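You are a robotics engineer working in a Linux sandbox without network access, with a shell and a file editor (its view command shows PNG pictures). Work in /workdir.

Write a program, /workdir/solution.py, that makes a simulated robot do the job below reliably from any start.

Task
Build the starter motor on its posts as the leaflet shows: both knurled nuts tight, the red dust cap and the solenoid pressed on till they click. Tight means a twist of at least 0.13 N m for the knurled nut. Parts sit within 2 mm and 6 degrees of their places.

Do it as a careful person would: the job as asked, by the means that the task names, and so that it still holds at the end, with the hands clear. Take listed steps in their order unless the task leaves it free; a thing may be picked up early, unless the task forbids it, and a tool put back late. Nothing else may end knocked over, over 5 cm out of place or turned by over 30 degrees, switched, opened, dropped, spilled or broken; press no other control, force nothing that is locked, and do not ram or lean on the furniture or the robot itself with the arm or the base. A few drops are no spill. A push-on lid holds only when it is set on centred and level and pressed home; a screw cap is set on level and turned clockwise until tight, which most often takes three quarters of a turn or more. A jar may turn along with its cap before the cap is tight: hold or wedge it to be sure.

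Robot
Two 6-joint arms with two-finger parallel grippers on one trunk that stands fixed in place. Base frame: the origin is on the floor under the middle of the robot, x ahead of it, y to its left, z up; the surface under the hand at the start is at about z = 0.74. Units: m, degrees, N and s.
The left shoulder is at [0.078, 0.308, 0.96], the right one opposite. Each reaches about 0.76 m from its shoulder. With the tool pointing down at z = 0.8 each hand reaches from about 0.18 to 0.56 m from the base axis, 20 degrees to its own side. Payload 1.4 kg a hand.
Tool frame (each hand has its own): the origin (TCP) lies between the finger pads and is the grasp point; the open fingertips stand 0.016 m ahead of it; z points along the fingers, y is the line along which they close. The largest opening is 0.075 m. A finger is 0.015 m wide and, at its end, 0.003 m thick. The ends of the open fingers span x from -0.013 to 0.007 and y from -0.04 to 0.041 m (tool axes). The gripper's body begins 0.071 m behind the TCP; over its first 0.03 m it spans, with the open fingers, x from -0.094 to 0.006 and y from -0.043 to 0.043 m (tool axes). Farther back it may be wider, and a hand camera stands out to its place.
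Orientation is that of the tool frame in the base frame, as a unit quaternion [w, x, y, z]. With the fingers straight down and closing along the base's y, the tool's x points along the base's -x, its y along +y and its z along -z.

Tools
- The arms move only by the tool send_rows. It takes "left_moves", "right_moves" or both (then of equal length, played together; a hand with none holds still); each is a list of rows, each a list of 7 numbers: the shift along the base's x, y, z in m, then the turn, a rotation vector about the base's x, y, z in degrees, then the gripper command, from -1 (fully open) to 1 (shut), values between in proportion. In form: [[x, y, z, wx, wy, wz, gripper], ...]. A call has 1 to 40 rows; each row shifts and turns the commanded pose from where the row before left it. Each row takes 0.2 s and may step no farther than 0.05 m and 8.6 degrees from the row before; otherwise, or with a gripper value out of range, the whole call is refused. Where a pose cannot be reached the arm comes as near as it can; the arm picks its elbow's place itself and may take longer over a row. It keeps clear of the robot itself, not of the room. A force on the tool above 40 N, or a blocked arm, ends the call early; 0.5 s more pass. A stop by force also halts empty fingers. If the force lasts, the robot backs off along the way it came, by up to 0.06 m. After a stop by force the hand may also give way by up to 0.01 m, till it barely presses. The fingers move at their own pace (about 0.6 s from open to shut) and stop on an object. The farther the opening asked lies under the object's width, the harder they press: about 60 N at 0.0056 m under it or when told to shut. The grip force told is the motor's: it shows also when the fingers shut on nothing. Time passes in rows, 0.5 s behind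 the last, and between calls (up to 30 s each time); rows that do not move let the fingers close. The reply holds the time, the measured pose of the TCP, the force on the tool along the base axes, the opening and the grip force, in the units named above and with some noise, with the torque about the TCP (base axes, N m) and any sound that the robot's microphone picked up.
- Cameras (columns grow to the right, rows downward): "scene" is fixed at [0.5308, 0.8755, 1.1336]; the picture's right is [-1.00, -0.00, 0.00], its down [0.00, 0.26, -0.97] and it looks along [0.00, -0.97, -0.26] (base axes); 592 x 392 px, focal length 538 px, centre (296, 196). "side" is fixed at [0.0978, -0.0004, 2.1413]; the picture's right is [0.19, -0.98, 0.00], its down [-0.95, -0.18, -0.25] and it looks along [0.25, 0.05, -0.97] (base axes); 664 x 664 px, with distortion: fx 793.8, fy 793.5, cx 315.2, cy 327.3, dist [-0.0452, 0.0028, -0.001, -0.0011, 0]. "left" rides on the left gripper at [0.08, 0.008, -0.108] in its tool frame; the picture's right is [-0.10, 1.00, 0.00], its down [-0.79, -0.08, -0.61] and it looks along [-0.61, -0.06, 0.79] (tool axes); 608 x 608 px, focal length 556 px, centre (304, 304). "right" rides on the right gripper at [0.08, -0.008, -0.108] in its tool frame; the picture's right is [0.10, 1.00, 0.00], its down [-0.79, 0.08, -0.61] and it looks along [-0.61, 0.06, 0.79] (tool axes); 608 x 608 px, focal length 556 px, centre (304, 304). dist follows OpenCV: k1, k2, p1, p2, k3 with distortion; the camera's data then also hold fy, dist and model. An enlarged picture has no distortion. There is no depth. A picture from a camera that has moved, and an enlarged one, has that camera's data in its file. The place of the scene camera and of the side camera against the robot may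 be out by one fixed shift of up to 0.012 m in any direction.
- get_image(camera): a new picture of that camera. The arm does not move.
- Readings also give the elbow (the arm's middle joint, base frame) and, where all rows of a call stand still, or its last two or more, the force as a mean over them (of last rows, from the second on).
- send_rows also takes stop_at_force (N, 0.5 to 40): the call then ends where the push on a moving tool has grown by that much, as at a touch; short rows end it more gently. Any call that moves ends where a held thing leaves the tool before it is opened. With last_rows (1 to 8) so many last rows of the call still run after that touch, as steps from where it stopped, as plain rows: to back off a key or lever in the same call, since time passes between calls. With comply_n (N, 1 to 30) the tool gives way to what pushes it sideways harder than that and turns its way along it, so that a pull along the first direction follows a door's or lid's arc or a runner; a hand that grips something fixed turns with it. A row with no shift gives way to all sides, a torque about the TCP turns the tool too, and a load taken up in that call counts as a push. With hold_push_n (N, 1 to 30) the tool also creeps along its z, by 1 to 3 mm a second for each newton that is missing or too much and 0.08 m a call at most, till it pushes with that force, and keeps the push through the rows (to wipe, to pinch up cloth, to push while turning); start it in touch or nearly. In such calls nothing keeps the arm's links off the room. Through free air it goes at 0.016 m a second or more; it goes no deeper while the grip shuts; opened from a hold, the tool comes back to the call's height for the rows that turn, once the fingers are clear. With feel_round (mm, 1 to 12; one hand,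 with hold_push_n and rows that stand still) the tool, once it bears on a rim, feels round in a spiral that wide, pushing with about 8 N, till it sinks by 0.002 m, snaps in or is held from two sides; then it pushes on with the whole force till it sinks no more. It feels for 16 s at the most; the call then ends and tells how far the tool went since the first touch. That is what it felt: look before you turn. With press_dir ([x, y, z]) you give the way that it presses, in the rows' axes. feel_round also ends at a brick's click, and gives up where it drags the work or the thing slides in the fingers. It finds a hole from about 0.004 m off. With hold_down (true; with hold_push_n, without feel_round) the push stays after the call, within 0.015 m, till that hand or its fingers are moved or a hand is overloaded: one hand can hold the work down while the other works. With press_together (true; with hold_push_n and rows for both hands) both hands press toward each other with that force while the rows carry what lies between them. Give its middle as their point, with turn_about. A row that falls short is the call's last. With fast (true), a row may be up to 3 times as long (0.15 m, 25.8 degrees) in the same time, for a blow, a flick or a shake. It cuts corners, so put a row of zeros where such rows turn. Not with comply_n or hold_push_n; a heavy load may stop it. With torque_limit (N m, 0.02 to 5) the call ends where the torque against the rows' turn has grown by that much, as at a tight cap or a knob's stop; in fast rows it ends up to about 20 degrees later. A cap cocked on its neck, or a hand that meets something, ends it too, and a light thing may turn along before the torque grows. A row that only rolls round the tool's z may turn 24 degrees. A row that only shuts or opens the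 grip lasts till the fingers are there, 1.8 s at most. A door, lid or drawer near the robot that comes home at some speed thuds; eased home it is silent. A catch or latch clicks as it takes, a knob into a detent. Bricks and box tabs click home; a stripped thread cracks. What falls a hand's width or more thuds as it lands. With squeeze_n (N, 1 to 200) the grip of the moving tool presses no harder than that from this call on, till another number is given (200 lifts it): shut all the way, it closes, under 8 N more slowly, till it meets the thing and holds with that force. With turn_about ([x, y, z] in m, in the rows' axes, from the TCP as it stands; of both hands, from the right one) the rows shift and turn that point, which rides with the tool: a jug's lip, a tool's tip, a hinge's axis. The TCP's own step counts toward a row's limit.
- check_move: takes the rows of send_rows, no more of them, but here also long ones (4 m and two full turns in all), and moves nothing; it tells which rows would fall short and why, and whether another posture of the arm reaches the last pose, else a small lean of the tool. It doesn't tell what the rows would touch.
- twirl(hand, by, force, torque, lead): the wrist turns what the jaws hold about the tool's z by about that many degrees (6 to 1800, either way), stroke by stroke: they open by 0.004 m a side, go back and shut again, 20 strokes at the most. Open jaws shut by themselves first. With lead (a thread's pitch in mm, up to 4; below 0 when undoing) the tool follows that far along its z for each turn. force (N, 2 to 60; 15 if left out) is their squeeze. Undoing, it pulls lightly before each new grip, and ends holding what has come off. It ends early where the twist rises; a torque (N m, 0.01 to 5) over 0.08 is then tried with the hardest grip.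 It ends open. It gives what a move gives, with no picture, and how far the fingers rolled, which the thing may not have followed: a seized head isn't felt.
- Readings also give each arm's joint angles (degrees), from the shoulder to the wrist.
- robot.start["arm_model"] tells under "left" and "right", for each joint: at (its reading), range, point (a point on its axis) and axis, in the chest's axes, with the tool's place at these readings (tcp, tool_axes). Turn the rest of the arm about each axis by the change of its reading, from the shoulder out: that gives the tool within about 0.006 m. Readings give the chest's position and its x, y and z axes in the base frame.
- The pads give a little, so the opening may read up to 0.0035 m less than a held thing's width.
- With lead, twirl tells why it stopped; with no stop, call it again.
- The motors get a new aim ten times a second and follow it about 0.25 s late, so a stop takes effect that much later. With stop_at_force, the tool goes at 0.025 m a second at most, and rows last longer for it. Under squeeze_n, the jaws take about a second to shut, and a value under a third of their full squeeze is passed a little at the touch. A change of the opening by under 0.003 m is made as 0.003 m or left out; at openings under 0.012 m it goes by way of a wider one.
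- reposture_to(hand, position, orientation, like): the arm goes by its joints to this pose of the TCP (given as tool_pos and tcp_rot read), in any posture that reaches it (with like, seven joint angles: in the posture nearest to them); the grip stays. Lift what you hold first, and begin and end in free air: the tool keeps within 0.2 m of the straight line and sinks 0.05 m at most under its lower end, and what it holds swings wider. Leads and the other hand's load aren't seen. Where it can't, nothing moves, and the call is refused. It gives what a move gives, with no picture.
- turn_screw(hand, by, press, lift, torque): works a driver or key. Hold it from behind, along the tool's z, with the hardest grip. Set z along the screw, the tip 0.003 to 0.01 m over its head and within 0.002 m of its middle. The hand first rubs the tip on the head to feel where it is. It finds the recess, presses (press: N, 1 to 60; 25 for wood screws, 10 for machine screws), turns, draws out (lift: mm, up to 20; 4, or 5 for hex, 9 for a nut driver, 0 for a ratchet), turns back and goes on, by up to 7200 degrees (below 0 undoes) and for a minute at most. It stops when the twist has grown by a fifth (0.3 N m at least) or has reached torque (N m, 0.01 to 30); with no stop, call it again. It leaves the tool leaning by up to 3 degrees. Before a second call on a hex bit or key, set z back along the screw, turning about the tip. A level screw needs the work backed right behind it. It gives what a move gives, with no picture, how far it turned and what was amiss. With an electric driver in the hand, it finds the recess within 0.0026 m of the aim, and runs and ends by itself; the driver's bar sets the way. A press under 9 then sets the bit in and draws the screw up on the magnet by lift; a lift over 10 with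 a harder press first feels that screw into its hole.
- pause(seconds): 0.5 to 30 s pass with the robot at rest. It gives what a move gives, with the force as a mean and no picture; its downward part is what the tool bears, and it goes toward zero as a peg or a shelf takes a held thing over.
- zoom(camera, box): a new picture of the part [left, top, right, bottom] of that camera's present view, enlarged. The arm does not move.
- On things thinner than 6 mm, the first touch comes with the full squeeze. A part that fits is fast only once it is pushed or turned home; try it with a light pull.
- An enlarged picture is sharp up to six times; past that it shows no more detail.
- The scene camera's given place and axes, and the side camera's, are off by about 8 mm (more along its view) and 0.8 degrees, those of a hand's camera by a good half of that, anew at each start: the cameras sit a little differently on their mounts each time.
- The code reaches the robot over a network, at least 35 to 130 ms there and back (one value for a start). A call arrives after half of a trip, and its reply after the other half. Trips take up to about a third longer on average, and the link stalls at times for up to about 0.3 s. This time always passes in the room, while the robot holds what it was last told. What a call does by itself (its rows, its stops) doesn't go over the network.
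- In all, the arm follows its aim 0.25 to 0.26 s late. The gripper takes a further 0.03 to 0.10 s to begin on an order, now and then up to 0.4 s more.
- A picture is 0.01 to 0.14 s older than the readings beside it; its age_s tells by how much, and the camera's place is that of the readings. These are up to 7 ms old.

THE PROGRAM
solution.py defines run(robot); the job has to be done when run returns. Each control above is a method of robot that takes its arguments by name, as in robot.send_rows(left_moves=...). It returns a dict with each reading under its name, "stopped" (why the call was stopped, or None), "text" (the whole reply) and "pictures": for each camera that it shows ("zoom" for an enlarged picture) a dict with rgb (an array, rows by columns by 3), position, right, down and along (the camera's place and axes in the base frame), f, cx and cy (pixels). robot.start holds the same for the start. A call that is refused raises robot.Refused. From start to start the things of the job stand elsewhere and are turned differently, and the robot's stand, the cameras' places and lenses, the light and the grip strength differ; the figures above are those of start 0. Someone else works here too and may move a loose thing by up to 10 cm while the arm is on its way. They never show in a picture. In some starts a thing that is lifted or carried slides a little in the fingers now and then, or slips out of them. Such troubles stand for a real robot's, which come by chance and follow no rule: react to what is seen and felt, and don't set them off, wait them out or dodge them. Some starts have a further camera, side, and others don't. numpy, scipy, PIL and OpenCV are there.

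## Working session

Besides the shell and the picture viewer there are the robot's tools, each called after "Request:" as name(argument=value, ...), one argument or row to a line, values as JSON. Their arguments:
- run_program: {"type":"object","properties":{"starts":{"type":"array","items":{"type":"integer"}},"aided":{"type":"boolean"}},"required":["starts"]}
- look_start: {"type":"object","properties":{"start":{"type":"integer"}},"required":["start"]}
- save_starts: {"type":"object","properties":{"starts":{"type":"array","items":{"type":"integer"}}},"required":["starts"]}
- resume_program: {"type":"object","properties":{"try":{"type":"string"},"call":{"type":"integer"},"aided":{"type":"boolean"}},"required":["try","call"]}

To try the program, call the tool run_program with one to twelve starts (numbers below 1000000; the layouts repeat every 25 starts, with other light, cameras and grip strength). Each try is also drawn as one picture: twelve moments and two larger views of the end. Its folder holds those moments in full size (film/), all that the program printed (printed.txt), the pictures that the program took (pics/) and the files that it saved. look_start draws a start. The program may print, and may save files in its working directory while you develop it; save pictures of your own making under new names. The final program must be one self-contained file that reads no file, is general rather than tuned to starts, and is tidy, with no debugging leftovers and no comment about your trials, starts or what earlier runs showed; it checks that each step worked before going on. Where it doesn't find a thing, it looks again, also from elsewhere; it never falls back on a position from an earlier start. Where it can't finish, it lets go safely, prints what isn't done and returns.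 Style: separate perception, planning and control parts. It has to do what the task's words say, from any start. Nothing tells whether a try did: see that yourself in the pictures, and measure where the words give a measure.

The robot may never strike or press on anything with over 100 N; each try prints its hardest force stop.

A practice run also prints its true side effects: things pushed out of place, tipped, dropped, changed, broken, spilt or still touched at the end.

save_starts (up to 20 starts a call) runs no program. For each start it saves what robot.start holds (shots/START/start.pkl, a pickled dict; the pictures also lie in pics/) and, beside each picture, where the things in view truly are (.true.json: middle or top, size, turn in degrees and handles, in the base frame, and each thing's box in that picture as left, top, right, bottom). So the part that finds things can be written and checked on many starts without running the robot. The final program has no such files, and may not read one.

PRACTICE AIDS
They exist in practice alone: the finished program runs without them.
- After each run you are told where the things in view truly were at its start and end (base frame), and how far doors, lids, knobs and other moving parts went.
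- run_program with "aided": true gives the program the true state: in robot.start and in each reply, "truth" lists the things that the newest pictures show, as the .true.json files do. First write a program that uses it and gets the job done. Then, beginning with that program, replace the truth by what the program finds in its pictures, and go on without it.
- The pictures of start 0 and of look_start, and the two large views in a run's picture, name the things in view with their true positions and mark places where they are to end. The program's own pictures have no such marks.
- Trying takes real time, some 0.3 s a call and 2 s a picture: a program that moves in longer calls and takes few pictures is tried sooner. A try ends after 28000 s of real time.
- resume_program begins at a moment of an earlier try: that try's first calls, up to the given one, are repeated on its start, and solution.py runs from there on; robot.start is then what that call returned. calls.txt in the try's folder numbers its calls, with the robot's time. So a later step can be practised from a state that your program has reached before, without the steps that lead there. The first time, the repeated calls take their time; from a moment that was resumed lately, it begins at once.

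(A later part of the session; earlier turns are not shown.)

View /tmp/m1.png

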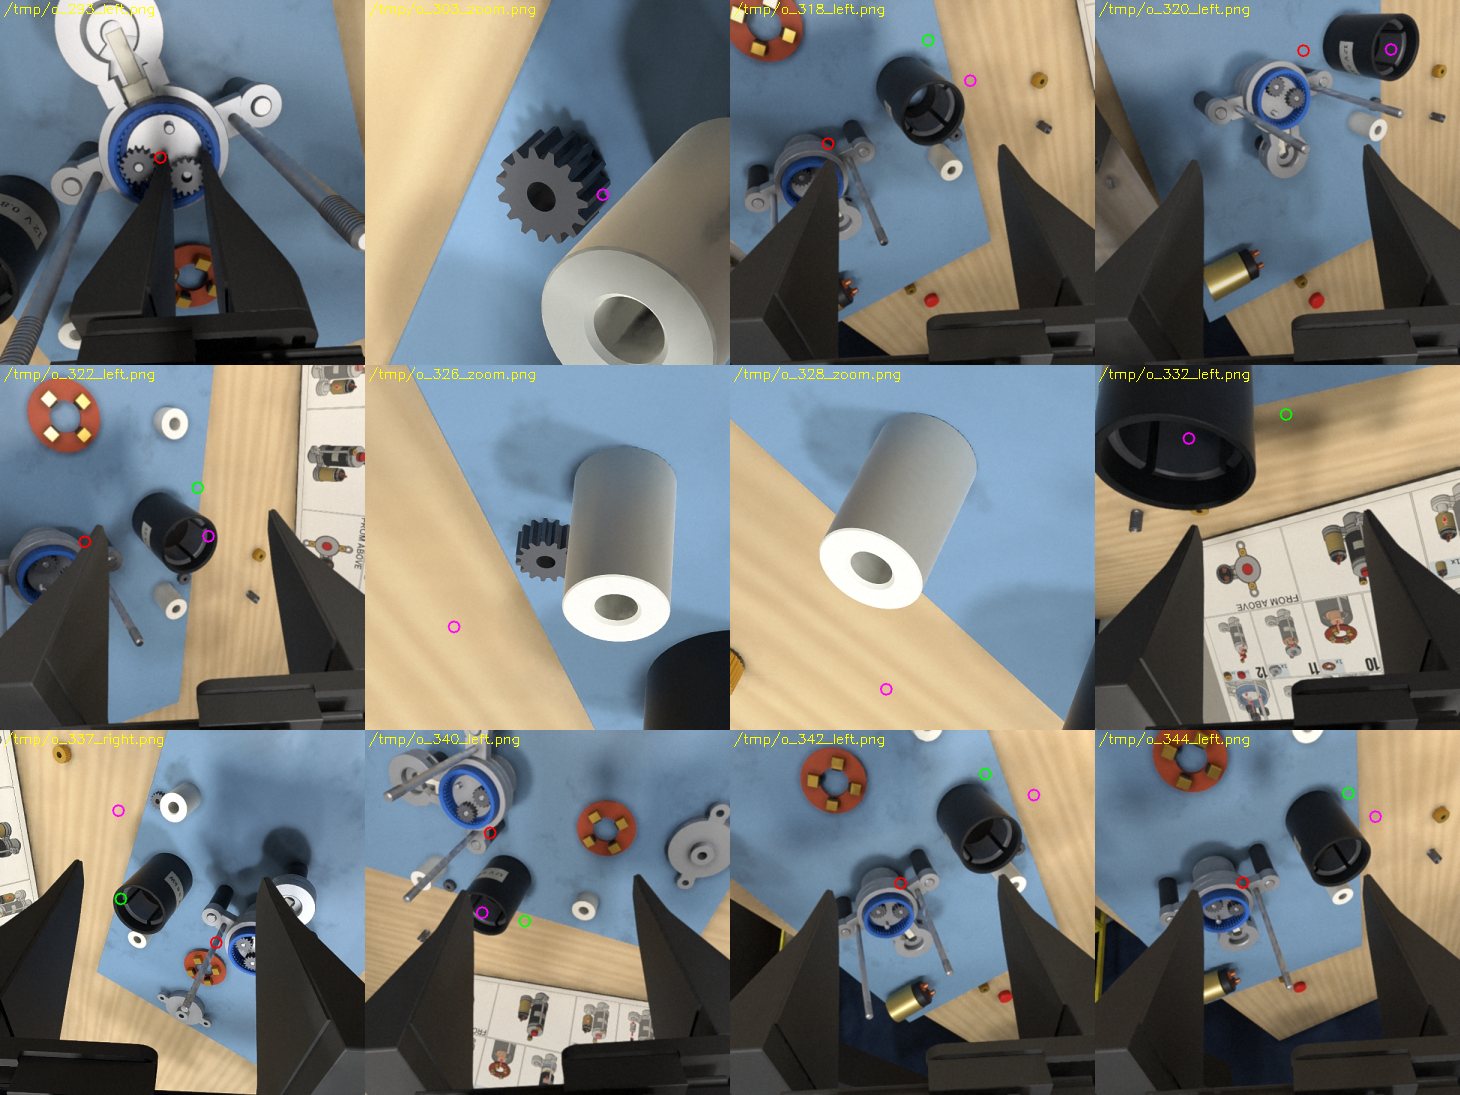

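```bash
cd /workdir; cat src/n_handling.py; cp solution.py solution_046.py; cat > dev/peek.py <<'E'
def run(robot):
    print({k: v for k, v in robot.start.items() if k not in ("pictures", "text", "arm_model")})
    for camera in ("scene", "side", "left", "right"):
        try:
            robot.get_image(camera=camera)
        except robot.Refused as e:
            print(e)
E
cp dev/peek.py solution.py
```

```text
from mm_scout import *


class Skill:
    """Something that one hand does in the course of a transfer."""

    def __init__(self, job, hand):
        self.rig, self.sight, self.mover, self.world = job.rig, job.sight, job.mover, job.world
        self.hand, self.arm = hand, job.rig.arms[hand]

    @property
    def tool(self):
        return self.rig.tool(self.hand)

    def let_go(self, opening):
        """Opens the fingers. Where something keeps them from it, they hold on to what they have."""
        load = self.arm.load
        self.rig.let_go(self.hand, opening)
        if load and self.arm.width < load.width + MM:
            self.rig.shut(self.hand, load.kind.squeeze)
            self.arm.hold(load)
            raise BadGrip(f"the fingers have no room to open from the {load.kind.name}")

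    def withdraw(self, way):
        self.arm.exit = [self.tool[:3, 3] + way]
        self.rig.go_straight(self.hand, raised(self.tool, way), 0.012)
        self.arm.exit = []


class Picking(Skill):
    """Takes up a loose part."""

    def __init__(self, job, transfer):
        super().__init__(job, transfer.hand)
        self.site, self.take, self.thing = transfer.source, transfer.take, transfer.source.thing
        self.grip, self.planned = self.site.grips.tools[self.take.index], self.site.tools(self.take.index)

    @property
    def goal(self):
        return self.thing.T @ self.grip

    def locate(self):
        """Measures the part from where the hand's camera is. Tells whether it was seen."""
        thing, kind = self.thing, self.thing.kind
        view = self.sight.picture(self.hand, thing.middle, kind.shape.radius + 15 * MM)
        occluders = self.world.bodies(without=thing)
        fit = self.sight.measure_thing(thing, view, 10)
        turned = refined(kind, fit.T, [view], occluders, stiffness((2, 2, 0.7), (2, 2, 10)))
        if gap(turned.T, fit.T)[1] > 10 and support(kind, turned, [view], occluders) > 1.08 * support(kind, fit, [view], occluders):
            fit = turned
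        note("locate", [view], [(kind.shape, fit.seen_at)], fit=fit, moved=motion_between(thing.T, fit.T, thing.middle), paint=round(painted(kind, fit, [view], occluders), 2))
        seen = fit.score > 0.62 or (fit.score > 0.35 and credit_for(kind, fit, [view], occluders) > 0.27)
        if seen:
            thing.T, self.arm.fix = spun_toward(kind, fit.T, thing.T), fit.T @ inv(fit.seen_at[0])
        return seen

    def gone(self):
        self.world.doubt(self.thing)
        return Lost(self.thing.kind, self.thing.middle, "is not where it was")

    def inspect(self):
        thing, skin = self.thing, self.thing.kind.shape.skin

        def preference(lines):
            length = np.linalg.norm(lines, axis=1)
            return 4 * length + np.abs(lines[:, 2] / length + 0.75)

        if not self.mover.look_from(self.hand, apply(thing.T, skin[::len(skin) // 20 + 1]), (0.18, 0.23, 0.3), preference,
                                    self.world.bodies(without=thing)):
            raise Stuck(f"the {thing.kind.name} can't be seen")
        if not self.locate():
            raise self.gone()

    def approach(self):
        """Brings the open hand to the start of its way in, measuring the part from as near as it can."""
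        hand, take = self.hand, self.take
        nearer = [raised(self.goal, unit(take.way) * d) for d in np.arange(min(np.linalg.norm(take.way), 0.05), 0.012, -0.005)]
        shares = [self.sight.would_show(hand, tool, take.opening, self.thing) for tool in nearer]
        self.mover.make_room(hand, [self.goal, raised(self.goal, take.way)])
        doubted = self.world.is_doubted(self.thing)
        if max(shares) < 0.5 or doubted:
            self.inspect()
        self.mover.go_to(hand, raised(self.goal, take.way), take.opening)
        self.arm.exit = [self.tool[:3, 3]]
        if max(shares) >= 0.5:
            lookout = next(tool for tool, share in zip(nearer, shares) if share > max(shares) - 0.1)
            if gap(lookout, self.tool)[0] > 8 * MM:
                self.rig.go_straight(hand, lookout, 0.02, rest=1, free=True)
            if not self.locate() and not doubted:
                raise self.gone()
        distance, angle = gap(self.goal, self.planned)
        if distance > 9 * MM or angle > 12:
            raise Stuck(f"the {self.thing.kind.name} lies otherwise than was planned for")

    def feel_ground(self):
        """Sets the open fingertips lightly on the ground round the part, to learn how high the hand truly is."""
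        rig, hand, arm = self.rig, self.hand, self.arm
        spot = self.thing.middle - EZ * self.thing.kind.height / 2

        def over_ground(tool):
            return apply(tool, gripper_points(np.array([arm.width]))[0])[:, 2].min() - spot[2]

        sink = jacobian(hand, rig.joints(hand), spot)[2, 1]
        rig.go_straight(hand, raised(self.goal, -EZ * (over_ground(self.goal) + 3 * MM)), 0.006, rest=1)
        for _ in range(4):
            before = over_ground(self.tool)
            rig.step_joints(hand, SHOULDER_JOINT * 3 * MM / -sink, rest=1)
            error = over_ground(self.tool)
            note("touch", before=before / MM, error=error / MM, strain=arm.strain)
            if before - error < 0.7 * MM and arm.strain[1] > 0.25:
                break
        line = spot - apply(self.tool, self.rig.calibration.mount(hand)[:3, 3])
        arm.fix = shifted(arm.fix, line / -line[2] * np.clip(error + 0.2 * MM, -3.5 * MM, 3.5 * MM))
        rig.go_straight(hand, self.goal, 0.006, rest=2, free=True)

    def run(self):
        rig, hand, arm, thing, take = self.rig, self.hand, self.arm, self.thing, self.take
        grip = self.site.grips.listed[self.site.grips.group[take.index]]
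        self.approach()
        rig.go_straight(hand, raised(self.goal, unit(take.way) * 4 * MM), 0.015, rest=2, free=True)
        if grip.shallow:
            self.feel_ground()
        tolerances = (1.0, 1.0, 0.4, 3, 3, 4) if grip.shallow else (1.3, 1.3, 1.0, 2, 2, 3)
        rig.settle(hand, self.goal, EZ * 13 * MM, tolerances, 7)
        note("at grip", miss=motion_between(self.tool, self.goal, self.goal[:3, 3]))
        rig.shut(hand, thing.kind.squeeze)
        note("shut", width=arm.width, miss=motion_between(self.tool, self.goal, self.goal[:3, 3]))
        width = np.clip(arm.width + 1.2 * MM, grip.width - grip.slack, grip.width)
        if abs(arm.width - width + 1.2 * MM) > 3.5 * MM or arm.width < 0.4 * width:
            self.let_go(take.opening)
            self.withdraw(take.way)
            raise Stuck(f"the grip has missed the {thing.kind.name}")
        held = inv(self.tool) @ thing.T
        arm.hold(Load(thing.kind, shifted(held, EY * (inv(self.grip) - held)[1, 3]), grip._replace(width=width)))
        self.world.loose.remove(thing)
        lifted = raised(self.tool, EZ * self.site.headroom)
        arm.exit = [lifted[:3, 3], lifted[:3, 3] + take.carry]
        rig.go_straight(hand, lifted, 0.008)
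        rig.go_straight(hand, raised(lifted, take.carry), 0.015)
        arm.exit = []


class Placing(Skill):
    """Puts down what a hand holds."""

    def __init__(self, job, transfer):
        super().__init__(job, transfer.hand)
        self.site, self.give, self.load = transfer.target, transfer.give, self.arm.load
        self.planned = self.site.tools(self.give.index)
        if self.load.kind.flips and (self.planned @ self.load.T)[:3, 2] @ self.site.T[:3, 2] < 0:
            self.load.T = self.load.T @ end_for_end(self.load.kind)

    def tool_for(self, T):
        """The tool pose that has the part at a pose, turned about its axis as near as it can be to the plan."""
        return spun_toward(self.load.kind, T, self.planned @ self.load.T) @ inv(self.load.T)


class SettingDown(Placing):
    """Sets a part down on the board, to be gripped anew."""

    def run(self):
        rig, hand, arm, give = self.rig, self.hand, self.arm, self.give
        goal = self.tool_for(self.site.T)
        above = raised(goal, EZ * self.site.headroom)
        self.mover.make_room(hand, [goal, raised(above, give.carry)])
        self.mover.go_to(hand, raised(above, give.carry))
        arm.exit = [above[:3, 3], self.tool[:3, 3]]
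        rig.go_straight(hand, above, 0.012, rest=2, free=True)
        rig.settle(hand, above, self.load.middle, (4, 4, 3, 1.5, 1.5, 5), 2)
        rig.go_straight(hand, raised(goal, -EZ * 2 * MM), 0.004, rest=1)
        sink = jacobian(hand, rig.joints(hand), apply(goal, self.load.middle))[2, 1]
        for _ in range(5):
            before = self.tool[2, 3]
            rig.step_joints(hand, SHOULDER_JOINT * 3 * MM / -sink, rest=1)
            note("set", over=(self.tool[2, 3] - goal[2, 3]) / MM, strain=arm.strain)
            if before - self.tool[2, 3] < MM and arm.strain[1] > 0.25:
                break
        rest = come_to_rest(self.world, self.load.kind, self.tool @ self.load.T)
        self.let_go(give.opening)
        self.world.loose.append(Thing(self.load.kind, rest))
        self.withdraw(give.way)
```

Request:
resume_program(
  try="046_start59",
  call=274,
)

```text
start 59: the program ran to its end; ended at 472 s after 4 calls; force stops 0; side effects: st plate on the floor; st plunger on the floor; picture: runs/047_start59/film.png
truly, at the start (base frame, m): pinion drive middle [0.44, -0.28, 0.757], turned -172.0 degrees; shift fork middle [0.283, 0.039, 0.748], turned -81.0 degrees; ring gear middle [0.311, 0.327, 0.758], turned 43.0 degrees; planet carrier middle [0.627, 0.148, 0.773], turned -94.0 degrees; planet gear middle [0.587, -0.008, 0.756], turned 106.0 degrees; planet gear middle [0.258, -0.168, 0.744], turned 63.0 degrees; planet gear middle [0.624, -0.083, 0.744], turned -121.0 degrees; gear cover plate middle [0.292, -0.055, 0.754], turned -75.0 degrees; starter armature middle [0.304, 0.197, 0.803], turned 89.0 degrees; field frame middle [0.548, 0.073, 0.792], turned -61.0 degrees; brush plate middle [0.454, 0.175,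 0.759], turned -90.0 degrees; end bracket middle [0.447, 0.268, 0.764], turned -90.0 degrees; solenoid plunger middle [0.271, -0.198, 0.751], turned -178.0 degrees; return spring middle [0.656, -0.118, 0.751], turned -84.0 degrees; knurled nut middle [0.368, -0.269, 0.746], turned -61.0 degrees; knurled nut middle [0.665, -0.051, 0.746], turned -86.0 degrees
truly, at the end (base frame, m): shift fork middle [0.385, 0.013, 0.807], turned -98.0 degrees; ring gear middle [0.389, 0.041, 0.817], turned -42.0 degrees; planet carrier middle [0.389, 0.041, 0.79], turned -108.0 degrees; planet gear middle [0.539, -0.044, 0.756], turned 98.0 degrees; planet gear middle [0.402, 0.037, 0.819], turned -129.0 degrees; planet gear middle [0.387, 0.054, 0.819], turned 70.0 degrees; starter armature middle [0.287, 0.198, 0.803], turned 81.0 degrees; field frame middle [0.511, 0.042, 0.792], turned -69.0 degrees; brush plate middle [0.432, 0.156, 0.759], turned -98.0 degrees; end bracket middle [0.438, 0.249, 0.764], turned -98.0 degrees; return spring middle [0.656, -0.118, 0.751], turned -84.0 degrees; knurled nut middle [0.665, -0.051, 0.746], turned -86.0 degrees; dust cap middle [0.382, -0.331, 0.746], turned -49.0 degrees; starter solenoid coil middle [0.286, -0.152, 0.773], turned 85.0 degrees; starter nose housing middle [0.386, 0.017, 0.839], turned -98.0 degrees; blue work board middle [0.412, 0.022, 0.774], turned -98.0 degrees
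{'stopped': 'stopped in row 5 (right hand): the held thing left the tool; the commanded pose is now the measured one', 't': 471.7, 'left_tool_pos': [0.3009, 0.4277, 1.0444], 'left_tcp_rot': [0.099, -0.082, 0.991, 0.026], 'left_wrist_force': [1.7, 0.2, 1.8], 'left_torque': [0.0, -0.03, 0.07], 'left_width': 0.0246, 'left_grasp_force': 0.1, 'left_joint angles': [-26.1, 0.3, 0.0, 88.7, 79.4, 88.7, -16.6], 'left_elbow': [0.0789, 0.309, 1.2239], 'right_tool_pos': [0.523, 0.0029, 0.9123], 'right_tcp_rot': [0.391, -0.289, 0.866, 0.114], 'right_wrist_force': [-0.3, -0.1, -1.0], 'right_torque': [-0.01, -0.12, 0.03], 'right_width': 0.0086, 'right_grasp_force': 0.0, 'right_joint angles': [33.1, 32.9, 0.0, 88.4, 10.6, 88.8, -3.3], 'right_elbow': [0.197, -0.211, 1.1819], "right joints allow a turn about the tool's z of": [120.0, -110.0], 'chest position': [-0.0001, 0.0001, 0.96], 'chest axes': [[1.0, 0.0, 0.0], [0.0, 1.0, 0.0], [0.0, 0.0, 1.0]], 'heard': 'thud, thud, thud, thud', 'stopped in row 5 (right hand)': 'the held thing left the tool; the commanded pose is now the measured one'}
```

Request:
resume_program(
  try="046_start59",
  call=271,
)

```text
start 59: the program ran to its end; ended at 467 s after 4 calls; force stops 0; side effects: st board is still touched; picture: runs/048_start59/film.png
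truly, at the start (base frame, m): pinion drive middle [0.44, -0.28, 0.757], turned -172.0 degrees; shift fork middle [0.283, 0.039, 0.748], turned -81.0 degrees; ring gear middle [0.311, 0.327, 0.758], turned 43.0 degrees; planet carrier middle [0.627, 0.148, 0.773], turned -94.0 degrees; planet gear middle [0.587, -0.008, 0.756], turned 106.0 degrees; planet gear middle [0.258, -0.168, 0.744], turned 63.0 degrees; planet gear middle [0.624, -0.083, 0.744], turned -121.0 degrees; gear cover plate middle [0.292, -0.055, 0.754], turned -75.0 degrees; starter armature middle [0.304, 0.197, 0.803], turned 89.0 degrees; field frame middle [0.548, 0.073, 0.792], turned -61.0 degrees; brush plate middle [0.454, 0.175, 0.759], turned -90.0 degrees; end bracket middle [0.447, 0.268, 0.764], turned -90.0 degrees; solenoid plunger middle [0.271, -0.198, 0.751], turned -178.0 degrees; return spring middle [0.656, -0.118, 0.751], turned -84.0 degrees; knurled nut middle [0.368, -0.269, 0.746], turned -61.0 degrees; knurled nut middle [0.665, -0.051, 0.746], turned -86.0 degrees
truly, at the end (base frame, m): shift fork middle [0.427, 0.027, 0.807], turned -90.0 degrees; ring gear middle [0.427, 0.055, 0.817], turned -34.0 degrees; planet carrier middle [0.427, 0.055, 0.79], turned -100.0 degrees; planet gear middle [0.587, -0.008, 0.756], turned 106.0 degrees; planet gear middle [0.44, 0.053, 0.819], turned -121.0 degrees; planet gear middle [0.423, 0.068, 0.819], turned 78.0 degrees; gear cover plate middle [0.292, -0.055, 0.754], turned -75.0 degrees; starter armature middle [0.304, 0.197, 0.803], turned 89.0 degrees; field frame middle [0.548, 0.073, 0.792], turned -61.0 degrees; brush plate middle [0.454, 0.175, 0.759], turned -90.0 degrees; end bracket middle [0.447, 0.268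, 0.764], turned -90.0 degrees; solenoid plunger middle [0.271, -0.198, 0.751], turned -178.0 degrees; return spring middle [0.656, -0.118, 0.751], turned -84.0 degrees; knurled nut middle [0.665, -0.051, 0.746], turned -86.0 degrees; starter solenoid coil middle [0.351, -0.15, 0.773], turned 93.0 degrees; blue work board middle [0.452, 0.04, 0.774], turned -90.0 degrees
{'stopped': None, 't': 467.2, 'left_tool_pos': [0.301, 0.4277, 1.0444], 'left_tcp_rot': [0.099, -0.082, 0.991, 0.026], 'left_wrist_force': [1.4, 0.1, 1.6], 'left_torque': [0.0, -0.04, 0.07], 'left_width': 0.0246, 'left_grasp_force': 0.1, 'left_joint angles': [-26.1, 0.3, 0.0, 88.7, 79.4, 88.7, -16.6], 'left_elbow': [0.0789, 0.309, 1.2239], 'right_tool_pos': [0.5815, -0.014, 0.7726], 'right_tcp_rot': [0.377, -0.271, 0.879, 0.107], 'right_wrist_force': [-2.0, -0.9, 0.4], 'right_torque': [-0.04, -0.04, 0.1], 'right_width': 0.0237, 'right_grasp_force': 22.5, 'right_joint angles': [28.1, 56.3, 0.0, 80.0, -2.3, 86.5, -4.6], 'right_elbow': [0.271, -0.187, 1.1059], "right joints allow a turn about the tool's z of": [120.0, -110.0], 'chest position': [-0.0001, 0.0001, 0.96], 'chest axes': [[1.0, 0.0, 0.0], [0.0, 1.0, 0.0], [0.0, 0.0, 1.0]]}
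```

```bash
cd /workdir; cp solution_046.py solution.py; cat src/g_world.py; grep -n -i "sleeve\|stand\b\|STAND\|socket" src/d_parts.py src/l_survey.py src/mm_scout.py | head -30
```

```text
from b_kinematics import *
from d_parts import *

ROOMY = 14 * MM
TABLE_ENDS = -0.635, 0.65
LOOSELY_SEATED = (PINION, FORK, CARRIER, PLANET, ARMATURE, PLUNGER, SPRING)
MOUNT = Shape([box(20, 140, -420, 420, 790, 870, "black")]
              + [Tube(65, 870, 1010, "black", at=(60, k * 300)) for k in (-1, 1)])


class Thing:
    """A part, where it was last seen."""

    def __init__(self, kind, T, score=1.0):
        self.kind, self.T, self.score = kind, T, score

    @property
    def body(self):
        return self.kind.shape, self.T

    @property
    def middle(self):
        return apply(self.T, self.kind.shape.middle)


class World:
    """What is known of the work place, in the base frame."""

    def __init__(self, bench):
        self.bench = bench
        self.loose, self.built, self.leaflet, self.unseen, self.failed_tools, self.doubted = [], [], None, [], [], []
        self._shape = [], HOUSING

    @property
    def fixtures(self):
        return [(HOLDERS, self.bench), (MOUNT, np.eye(4))] + [(LEAFLET, self.leaflet)] * (self.leaflet is not None) + self.unseen

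    @property
    def board(self):
        return apply(self.bench, BOARD_MIDDLE)[:2]

    @property
    def board_top(self):
        return self.bench[2, 3] + BOARD_MIDDLE[2]

    def on_board(self, points, beyond=0.0):
        return (np.abs((points[..., :2] - self.board) @ self.bench[:2, :2]) < BOARD_HALF + beyond).all(-1)

    def ground(self, points, beyond=0.0):
        return self.board_top - BOARD_THICKNESS * ~self.on_board(points, beyond)

    def on_motor(self, point):
        x, y, z = apply(inv(self.bench), point) / MM
        return abs(x) < 65 and -85 < y < 35 and z > 25

    def doubt(self, thing):
        """Forgets a loose part. It takes a clear sight to find it in the same place again."""
        self.loose.remove(thing)
        self.doubted.append(thing)

    def is_doubted(self, thing):
        return any(some.kind is thing.kind and np.linalg.norm(some.middle - thing.middle) < 20 * MM for some in self.doubted)

    def failures_near(self, hand, tools):
        """How often a hand has failed at a pose much like each of some poses."""
        count = np.zeros(len(tools))
        for failed in (tool for side, tool in self.failed_tools if side == hand):
            alike = np.einsum("nij,ij->n", tools[:, :3, :3], failed[:3, :3]) > 2.8
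            count += alike & (np.linalg.norm(tools[:, :3, 3] - failed[:3, 3], axis=1) < 0.025)
        return count

    def slide_board(self, bench):
        """Moves the board, with all that stands on it, so that the bench comes to a new pose."""
        change = bench @ inv(self.bench)
        for thing in self.loose:
            if self.on_board(thing.middle):
                thing.T = change @ thing.T
        self.bench = bench

    def motor(self, without=None):
        return [(HOUSING, self.bench)] + [(thing.kind.shape, self.bench @ thing.T) for thing in self.built if thing is not without]

    def built_part(self, kind):
        return next(thing for thing in self.built if thing.kind is kind)

    def count_built(self, kind):
        return sum(thing.kind is kind for thing in self.built)

    def move_built(self, thing, T):
        """Gives a part of the motor a new pose in the bench frame. The carrier takes its planets along."""
        for rider in self.built:
            if thing.kind is CARRIER and rider.kind is PLANET:
                rider.T = T @ inv(thing.T) @ rider.T
        thing.T = T

    @property
    def carrier_turn(self):
        return yaw_of(self.built_part(CARRIER).T[:3, 0])

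    def turn_carrier(self, to):
        """Books the carrier and its planets as turned by an angle from their places."""
        for thing, step in zip(self.built, STEPS):
            if step.kind in (CARRIER, PLANET):
                thing.T = pose(turn(EZ, to)) @ seat_pose(step)

    def drift(self, step, height):
        """How far the base of a step has taken the step's axis sideways, at a height (mm)."""
        if step.base is None:
            return np.zeros(3)
        ideal = seat_pose(*steps_of(step.base))
        point = np.r_[step.seat[:2], height] * MM
        return self.bench[:3, :3] @ (apply(self.built_part(step.base).T @ inv(ideal), point) - point) * [1, 1, 0]

    def seat(self, step):
        return shifted(self.bench @ seat_pose(step), self.drift(step, step.seat[2]) * step.gates[-1].on_base)

    def leaning(self, step, seat):
        """A seat's pose, tipped as its step's part is when the hand brings it."""
        axis = cross(seat[:3, 3] - self.bench[:3, 3], EZ)
        return turned_about(seat, turn(axis, step.lean), seat[:3, 3]) if step.lean else seat

    def motor_shape(self, without=None):
        """The housing and what is built on it, less the parts that sit loosely, as one shape in the bench frame."""
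        firm = [thing for thing in self.built if thing.kind not in LOOSELY_SEATED and thing is not without]
        key = [thing.T.tobytes() for thing in firm]
        if self._shape[0] != key:
            solids = [solid.placed(upright(thing.T, thing.kind.shape.middle)) for thing in firm for solid in thing.kind.shape.solids]
            self._shape = key, Shape(HOUSING.solids + solids, slot=SLOT)
        return self._shape[1]

    def bodies(self, without=None):
        return self.motor(without) + [thing.body for thing in self.loose if thing is not without] + self.fixtures

    def obstacles(self, without=None):
        return Obstacles(self.bodies(without), self.board_top)


def box_distance(*sides):
    outside = np.sqrt(sum(np.maximum(side, 0) ** 2 for side in sides))
    return outside + np.minimum(functools.reduce(np.maximum, sides), 0)


def gripper_distance(points, shut, opened):
    """Distance of points (tool frame) from the gripper, with all that its fingers sweep between two openings."""
    x, y, z = points[..., 0] / MM, np.abs(points[..., 1]) / MM, points[..., 2] / MM
    front, back, thick = (np.interp(z, FINGER_SECTIONS[::-1, 0], FINGER_SECTIONS[::-1, k]) for k in (1, 2, 3))
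    finger = box_distance(np.maximum(x - front, 0.75 * (back - x)),
                          np.maximum(shut / MM / 2 - y, y - opened / MM / 2 - thick), np.abs(z + 27.5) - 43.5)
    body = box_distance(np.abs(x + 44) - 51, y - 46, np.abs(z + 82.5) - 17.5)
    motor = box_distance(np.hypot(x + 44, y) - 31, np.abs(z + 150) - 55)
    camera = np.minimum(box_distance(np.hypot(x - 87, z + 122) - 17, y - 22),
                        box_distance(np.abs(x - 30) - 50, y - 12, np.abs(z + 125) - 7))
    sway = 0.028 * np.clip(5 - z, 0, 150)
    return (np.minimum(np.minimum(finger, body), np.minimum(motor, camera)) - sway) * MM


def finger_rims():
    """Points along the edges of the end of a finger, its pad at y = 0."""
    z = np.array([16, 13.5, 11, 8, 5.5, 1, -4, -9, -14.5, -25, -36, -51.5, -71])
    front, back, thick = (np.interp(z, FINGER_SECTIONS[::-1, 0], FINGER_SECTIONS[::-1, k]) for k in (1, 2, 3))
    return np.vstack([np.c_[x, y, z] for x in (front, back) for y in (0 * z, thick)] + [[0, 0, 16], [0, 2.7, 16]]) * MM


FINGER_RIMS = finger_rims()
BODY_CORNERS = np.array([(x, k * y, z) for k in (-1, 0, 1) for x, y, z in (
    (7, 46, -65), (-95, 46, -65), (-95, 46, -100), (89, 22, -105), (104, 22, -120), (85, 22, -139), (-44, 31, -200),
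    (-75, 0, -200), (-13, 0, -200))]) * MM


def gripper_points(widths):
    """Corners and edges of the gripper at several openings, (n, m, 3)."""
    finger = FINGER_RIMS + np.multiply.outer(widths / 2, EY)[:, None]
    return np.concatenate([finger, finger * [1, -1, 1], np.broadcast_to(BODY_CORNERS, (len(widths), *BODY_CORNERS.shape))], 1)


def transformed(poses, points):
    return points @ poses[:, :3, :3].transpose(0, 2, 1) + poses[:, None, :3, 3]


def localized(poses, points):
    return (points - poses[:, None, :3, 3]) @ poses[:, :3, :3]


# The robot keeps these balls (x, y, z, radius in the tool frame) away from its trunk and its other arm.
HAND_BALLS = np.array([(x, k * y, z, r) for k in (-1, 1) for x, y, z, r in (
    (-62, 43, -73, 55), (-7, 37, -62, 51), (3, 27, 16, 36), (95, 10, -130, 27), (-45, 0, -150, 48))]) * MM
WRIST_REACH = 0.118
# These cover the wrist's motors, in the frame of the link that the hand hinges on, and the end of the forearm.
WRIST_BALLS = np.array([(-52, 0, 0, 34), (-69, 0, 0, 37), (-66, 0, -26, 38), (0, -12, -74, 42), (0, 12, -74, 42)]) * MM
FOREARM_BALLS = np.array([(0, 0, -55, 42), (0, 0, -110, 42)]) * MM


def wrist_balls(hand, tools):
    """Centres (n, m, 3) and radii of balls that cover an arm's wrist when its hand is at some poses."""
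    q, hinges = solve_joints(hand, tools)[0], transformed(tools, WRIST_IN_TOOL[None])
    link, forearm = (ARM_STANDS[hand][:3, :3] @ Rotation.from_euler("ZY", np.c_[-SIDE[hand] * q[:, 0], pitch], degrees=True).as_matrix()
                     for pitch in (q[:, 1:4].sum(1), q[:, 1:3].sum(1) - FOREARM_BEND))
    offsets = [WRIST_BALLS[:, :3] @ link.transpose(0, 2, 1),
               FOREARM_BALLS[:, :3] @ forearm.transpose(0, 2, 1) - WRIST_LINK * link[:, None, :, 2]]
    return hinges + np.concatenate(offsets, 1), np.r_[WRIST_BALLS[:, 3], FOREARM_BALLS[:, 3]]


def wall_gap(world, tools):
    """How far a hand and its wrist stay within the ends of the table, where a wall or shelves may stand."""
    balls = np.vstack([HAND_BALLS, [*WRIST_IN_TOOL, WRIST_REACH]])
    along = transformed(inv(world.bench) @ tools, balls[:, :3])[..., 1]
    return (np.minimum(along - TABLE_ENDS[0], TABLE_ENDS[1] - along) - balls[:, 3]).min(1)


def ground_clearance(world, tools, opened):
    """How far a hand stays from the table, the board and the walls."""
    opened, room = np.broadcast_to(opened, len(tools)), np.zeros(len(tools))
    for rows in np.array_split(np.arange(len(tools)), len(tools) // 500 + 1):
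        points = transformed(tools[rows], gripper_points(opened[rows]))
        room[rows] = np.minimum((points[..., 2] - world.ground(points, 4 * MM)).min(1), wall_gap(world, tools[rows]))
    return room


class Obstacles:
    """Bodies, each a (shape, pose), that a hand has to keep clear of, and the height of the floor under them."""

    def __init__(self, bodies, floor=0.0):
        self.bodies, self.floor = bodies, floor
        self.middles = np.array([apply(T, shape.middle) for shape, T in bodies])
        self.sizes = np.array([shape.radius for shape, _ in bodies])
        self.points = np.vstack([apply(T, shape.patches()[0]) for shape, T in bodies])
        self.radii = np.concatenate([shape.patches()[1] for shape, _ in bodies])
        self.owners = np.repeat(np.arange(len(bodies)), [len(shape.patches()[1]) for shape, _ in bodies])

    def clearance(self, tools, shut, opened, load=None, enough=ROOMY):
        """For each tool pose the least distance from the bodies, up to enough. load: shape and pose of what is held."""
        shut, opened = (np.broadcast_to(w, len(tools)) for w in (shut, opened))
        if len(tools) > 150:
            return np.concatenate([self.clearance(tools[k:k + 150], shut[k:k + 150], opened[k:k + 150], load, enough)
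                                   for k in range(0, len(tools), 150)])

        def distance(points, rows=slice(None)):
            local = localized(tools[rows], points)
            d = gripper_distance(local, shut[rows, None], opened[rows, None])
            return d if load is None else np.minimum(d, load[0].hull_distance(apply(inv(load[1]), local)))

        near = np.flatnonzero((distance(self.middles) < self.sizes + enough).any(0)[self.owners])
        rough = distance(self.points[near, 0])
        least = rough.min(1, initial=enough)
        rows, columns = np.nonzero((rough - self.radii[near] < least[:, None]) & (least[:, None] > -MM))
        fine = distance(self.points[near[columns]], rows).min(1)
        np.minimum.at(least, rows, fine)
        close = (fine < 4 * MM) & (least[rows] > -MM)
        rows, owners = rows[close], self.owners[near[columns[close]]]
        for owner in set(owners.tolist()):
            (shape, T), some = self.bodies[owner], np.unique(rows[owners == owner])
            rims = transformed(inv(T) @ tools[some], gripper_points(opened[some]))
            least[some] = np.minimum(least[some], shape.distance(rims.reshape(-1, 3)).reshape(len(some), -1).min(1))
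        return least

    def tree(self):
        return KDTree(self.points.reshape(-1, 3), balanced_tree=False)

    def wrist_clearance(self, hand, tools):
        centres, radii = wrist_balls(hand, tools)
        distances = self.tree.query(centres, distance_upper_bound=0.08)[0]
        return (np.minimum(distances, centres[..., 2] - self.floor) - radii).min(1)


def trunk_gap(hand, tools):
    x, y, z = transformed(inv(ARM_STANDS[hand]) @ tools, HAND_BALLS[:, :3]).T
    return (box_distance(x - 0.139, np.abs(y) - 0.42, z - 0.87).T - HAND_BALLS[:, 3]).min(1)


def arm_balls(hand, q):
    """Centres and radii of balls that cover an arm."""
    tool, joints, axes = arm_chain(hand, q)
    links = np.vstack([np.linspace(joints[1], joints[2], 4), np.linspace(joints[2], joints[3], 5)[1:], joints[4]])
    links = np.vstack([links, joints[4] + SIDE[hand] * axes[4] * 0.045])
    return np.vstack([links, apply(tool, HAND_BALLS[:, :3])]), np.r_[np.full(len(links), 0.062), HAND_BALLS[:, 3]]


def ball_gap(a, b):
    return (np.linalg.norm(a[0][:, None] - b[0], axis=2) - a[1][:, None] - b[1]).min()
src/d_parts.py:63:    def __init__(self, name, solids, holds, grams, period=0, flips=False, squeeze=40, stands=True, lying_tilt=90):
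src/d_parts.py:66:        self.stands, self.lying_tilt = stands, lying_tilt
src/d_parts.py:98:               [Hold(37.9, 55.3, 58.7), Hold(10, 2, 55)], 50, period=120, stands=False, lying_tilt=76)
src/d_parts.py:109:                [Hold(24.6, 71, 87), Hold(42.4, 32, 64), Hold(8, 87, 101)], 480, squeeze=60, stands=False)
src/l_survey.py:50:    """The pose of the leaflet, which leans on its stand behind the board."""
src/l_survey.py:127:            if len(near) and (R[2, 2] > 0.9 and kind.stands or R[2, 2] < -0.9 and not kind.period or abs(R[:, 2] @ outward) > 0.3):
src/mm_scout.py:28:        """Takes a picture of a point, keeping the hands above whatever may stand on the table unseen."""
```

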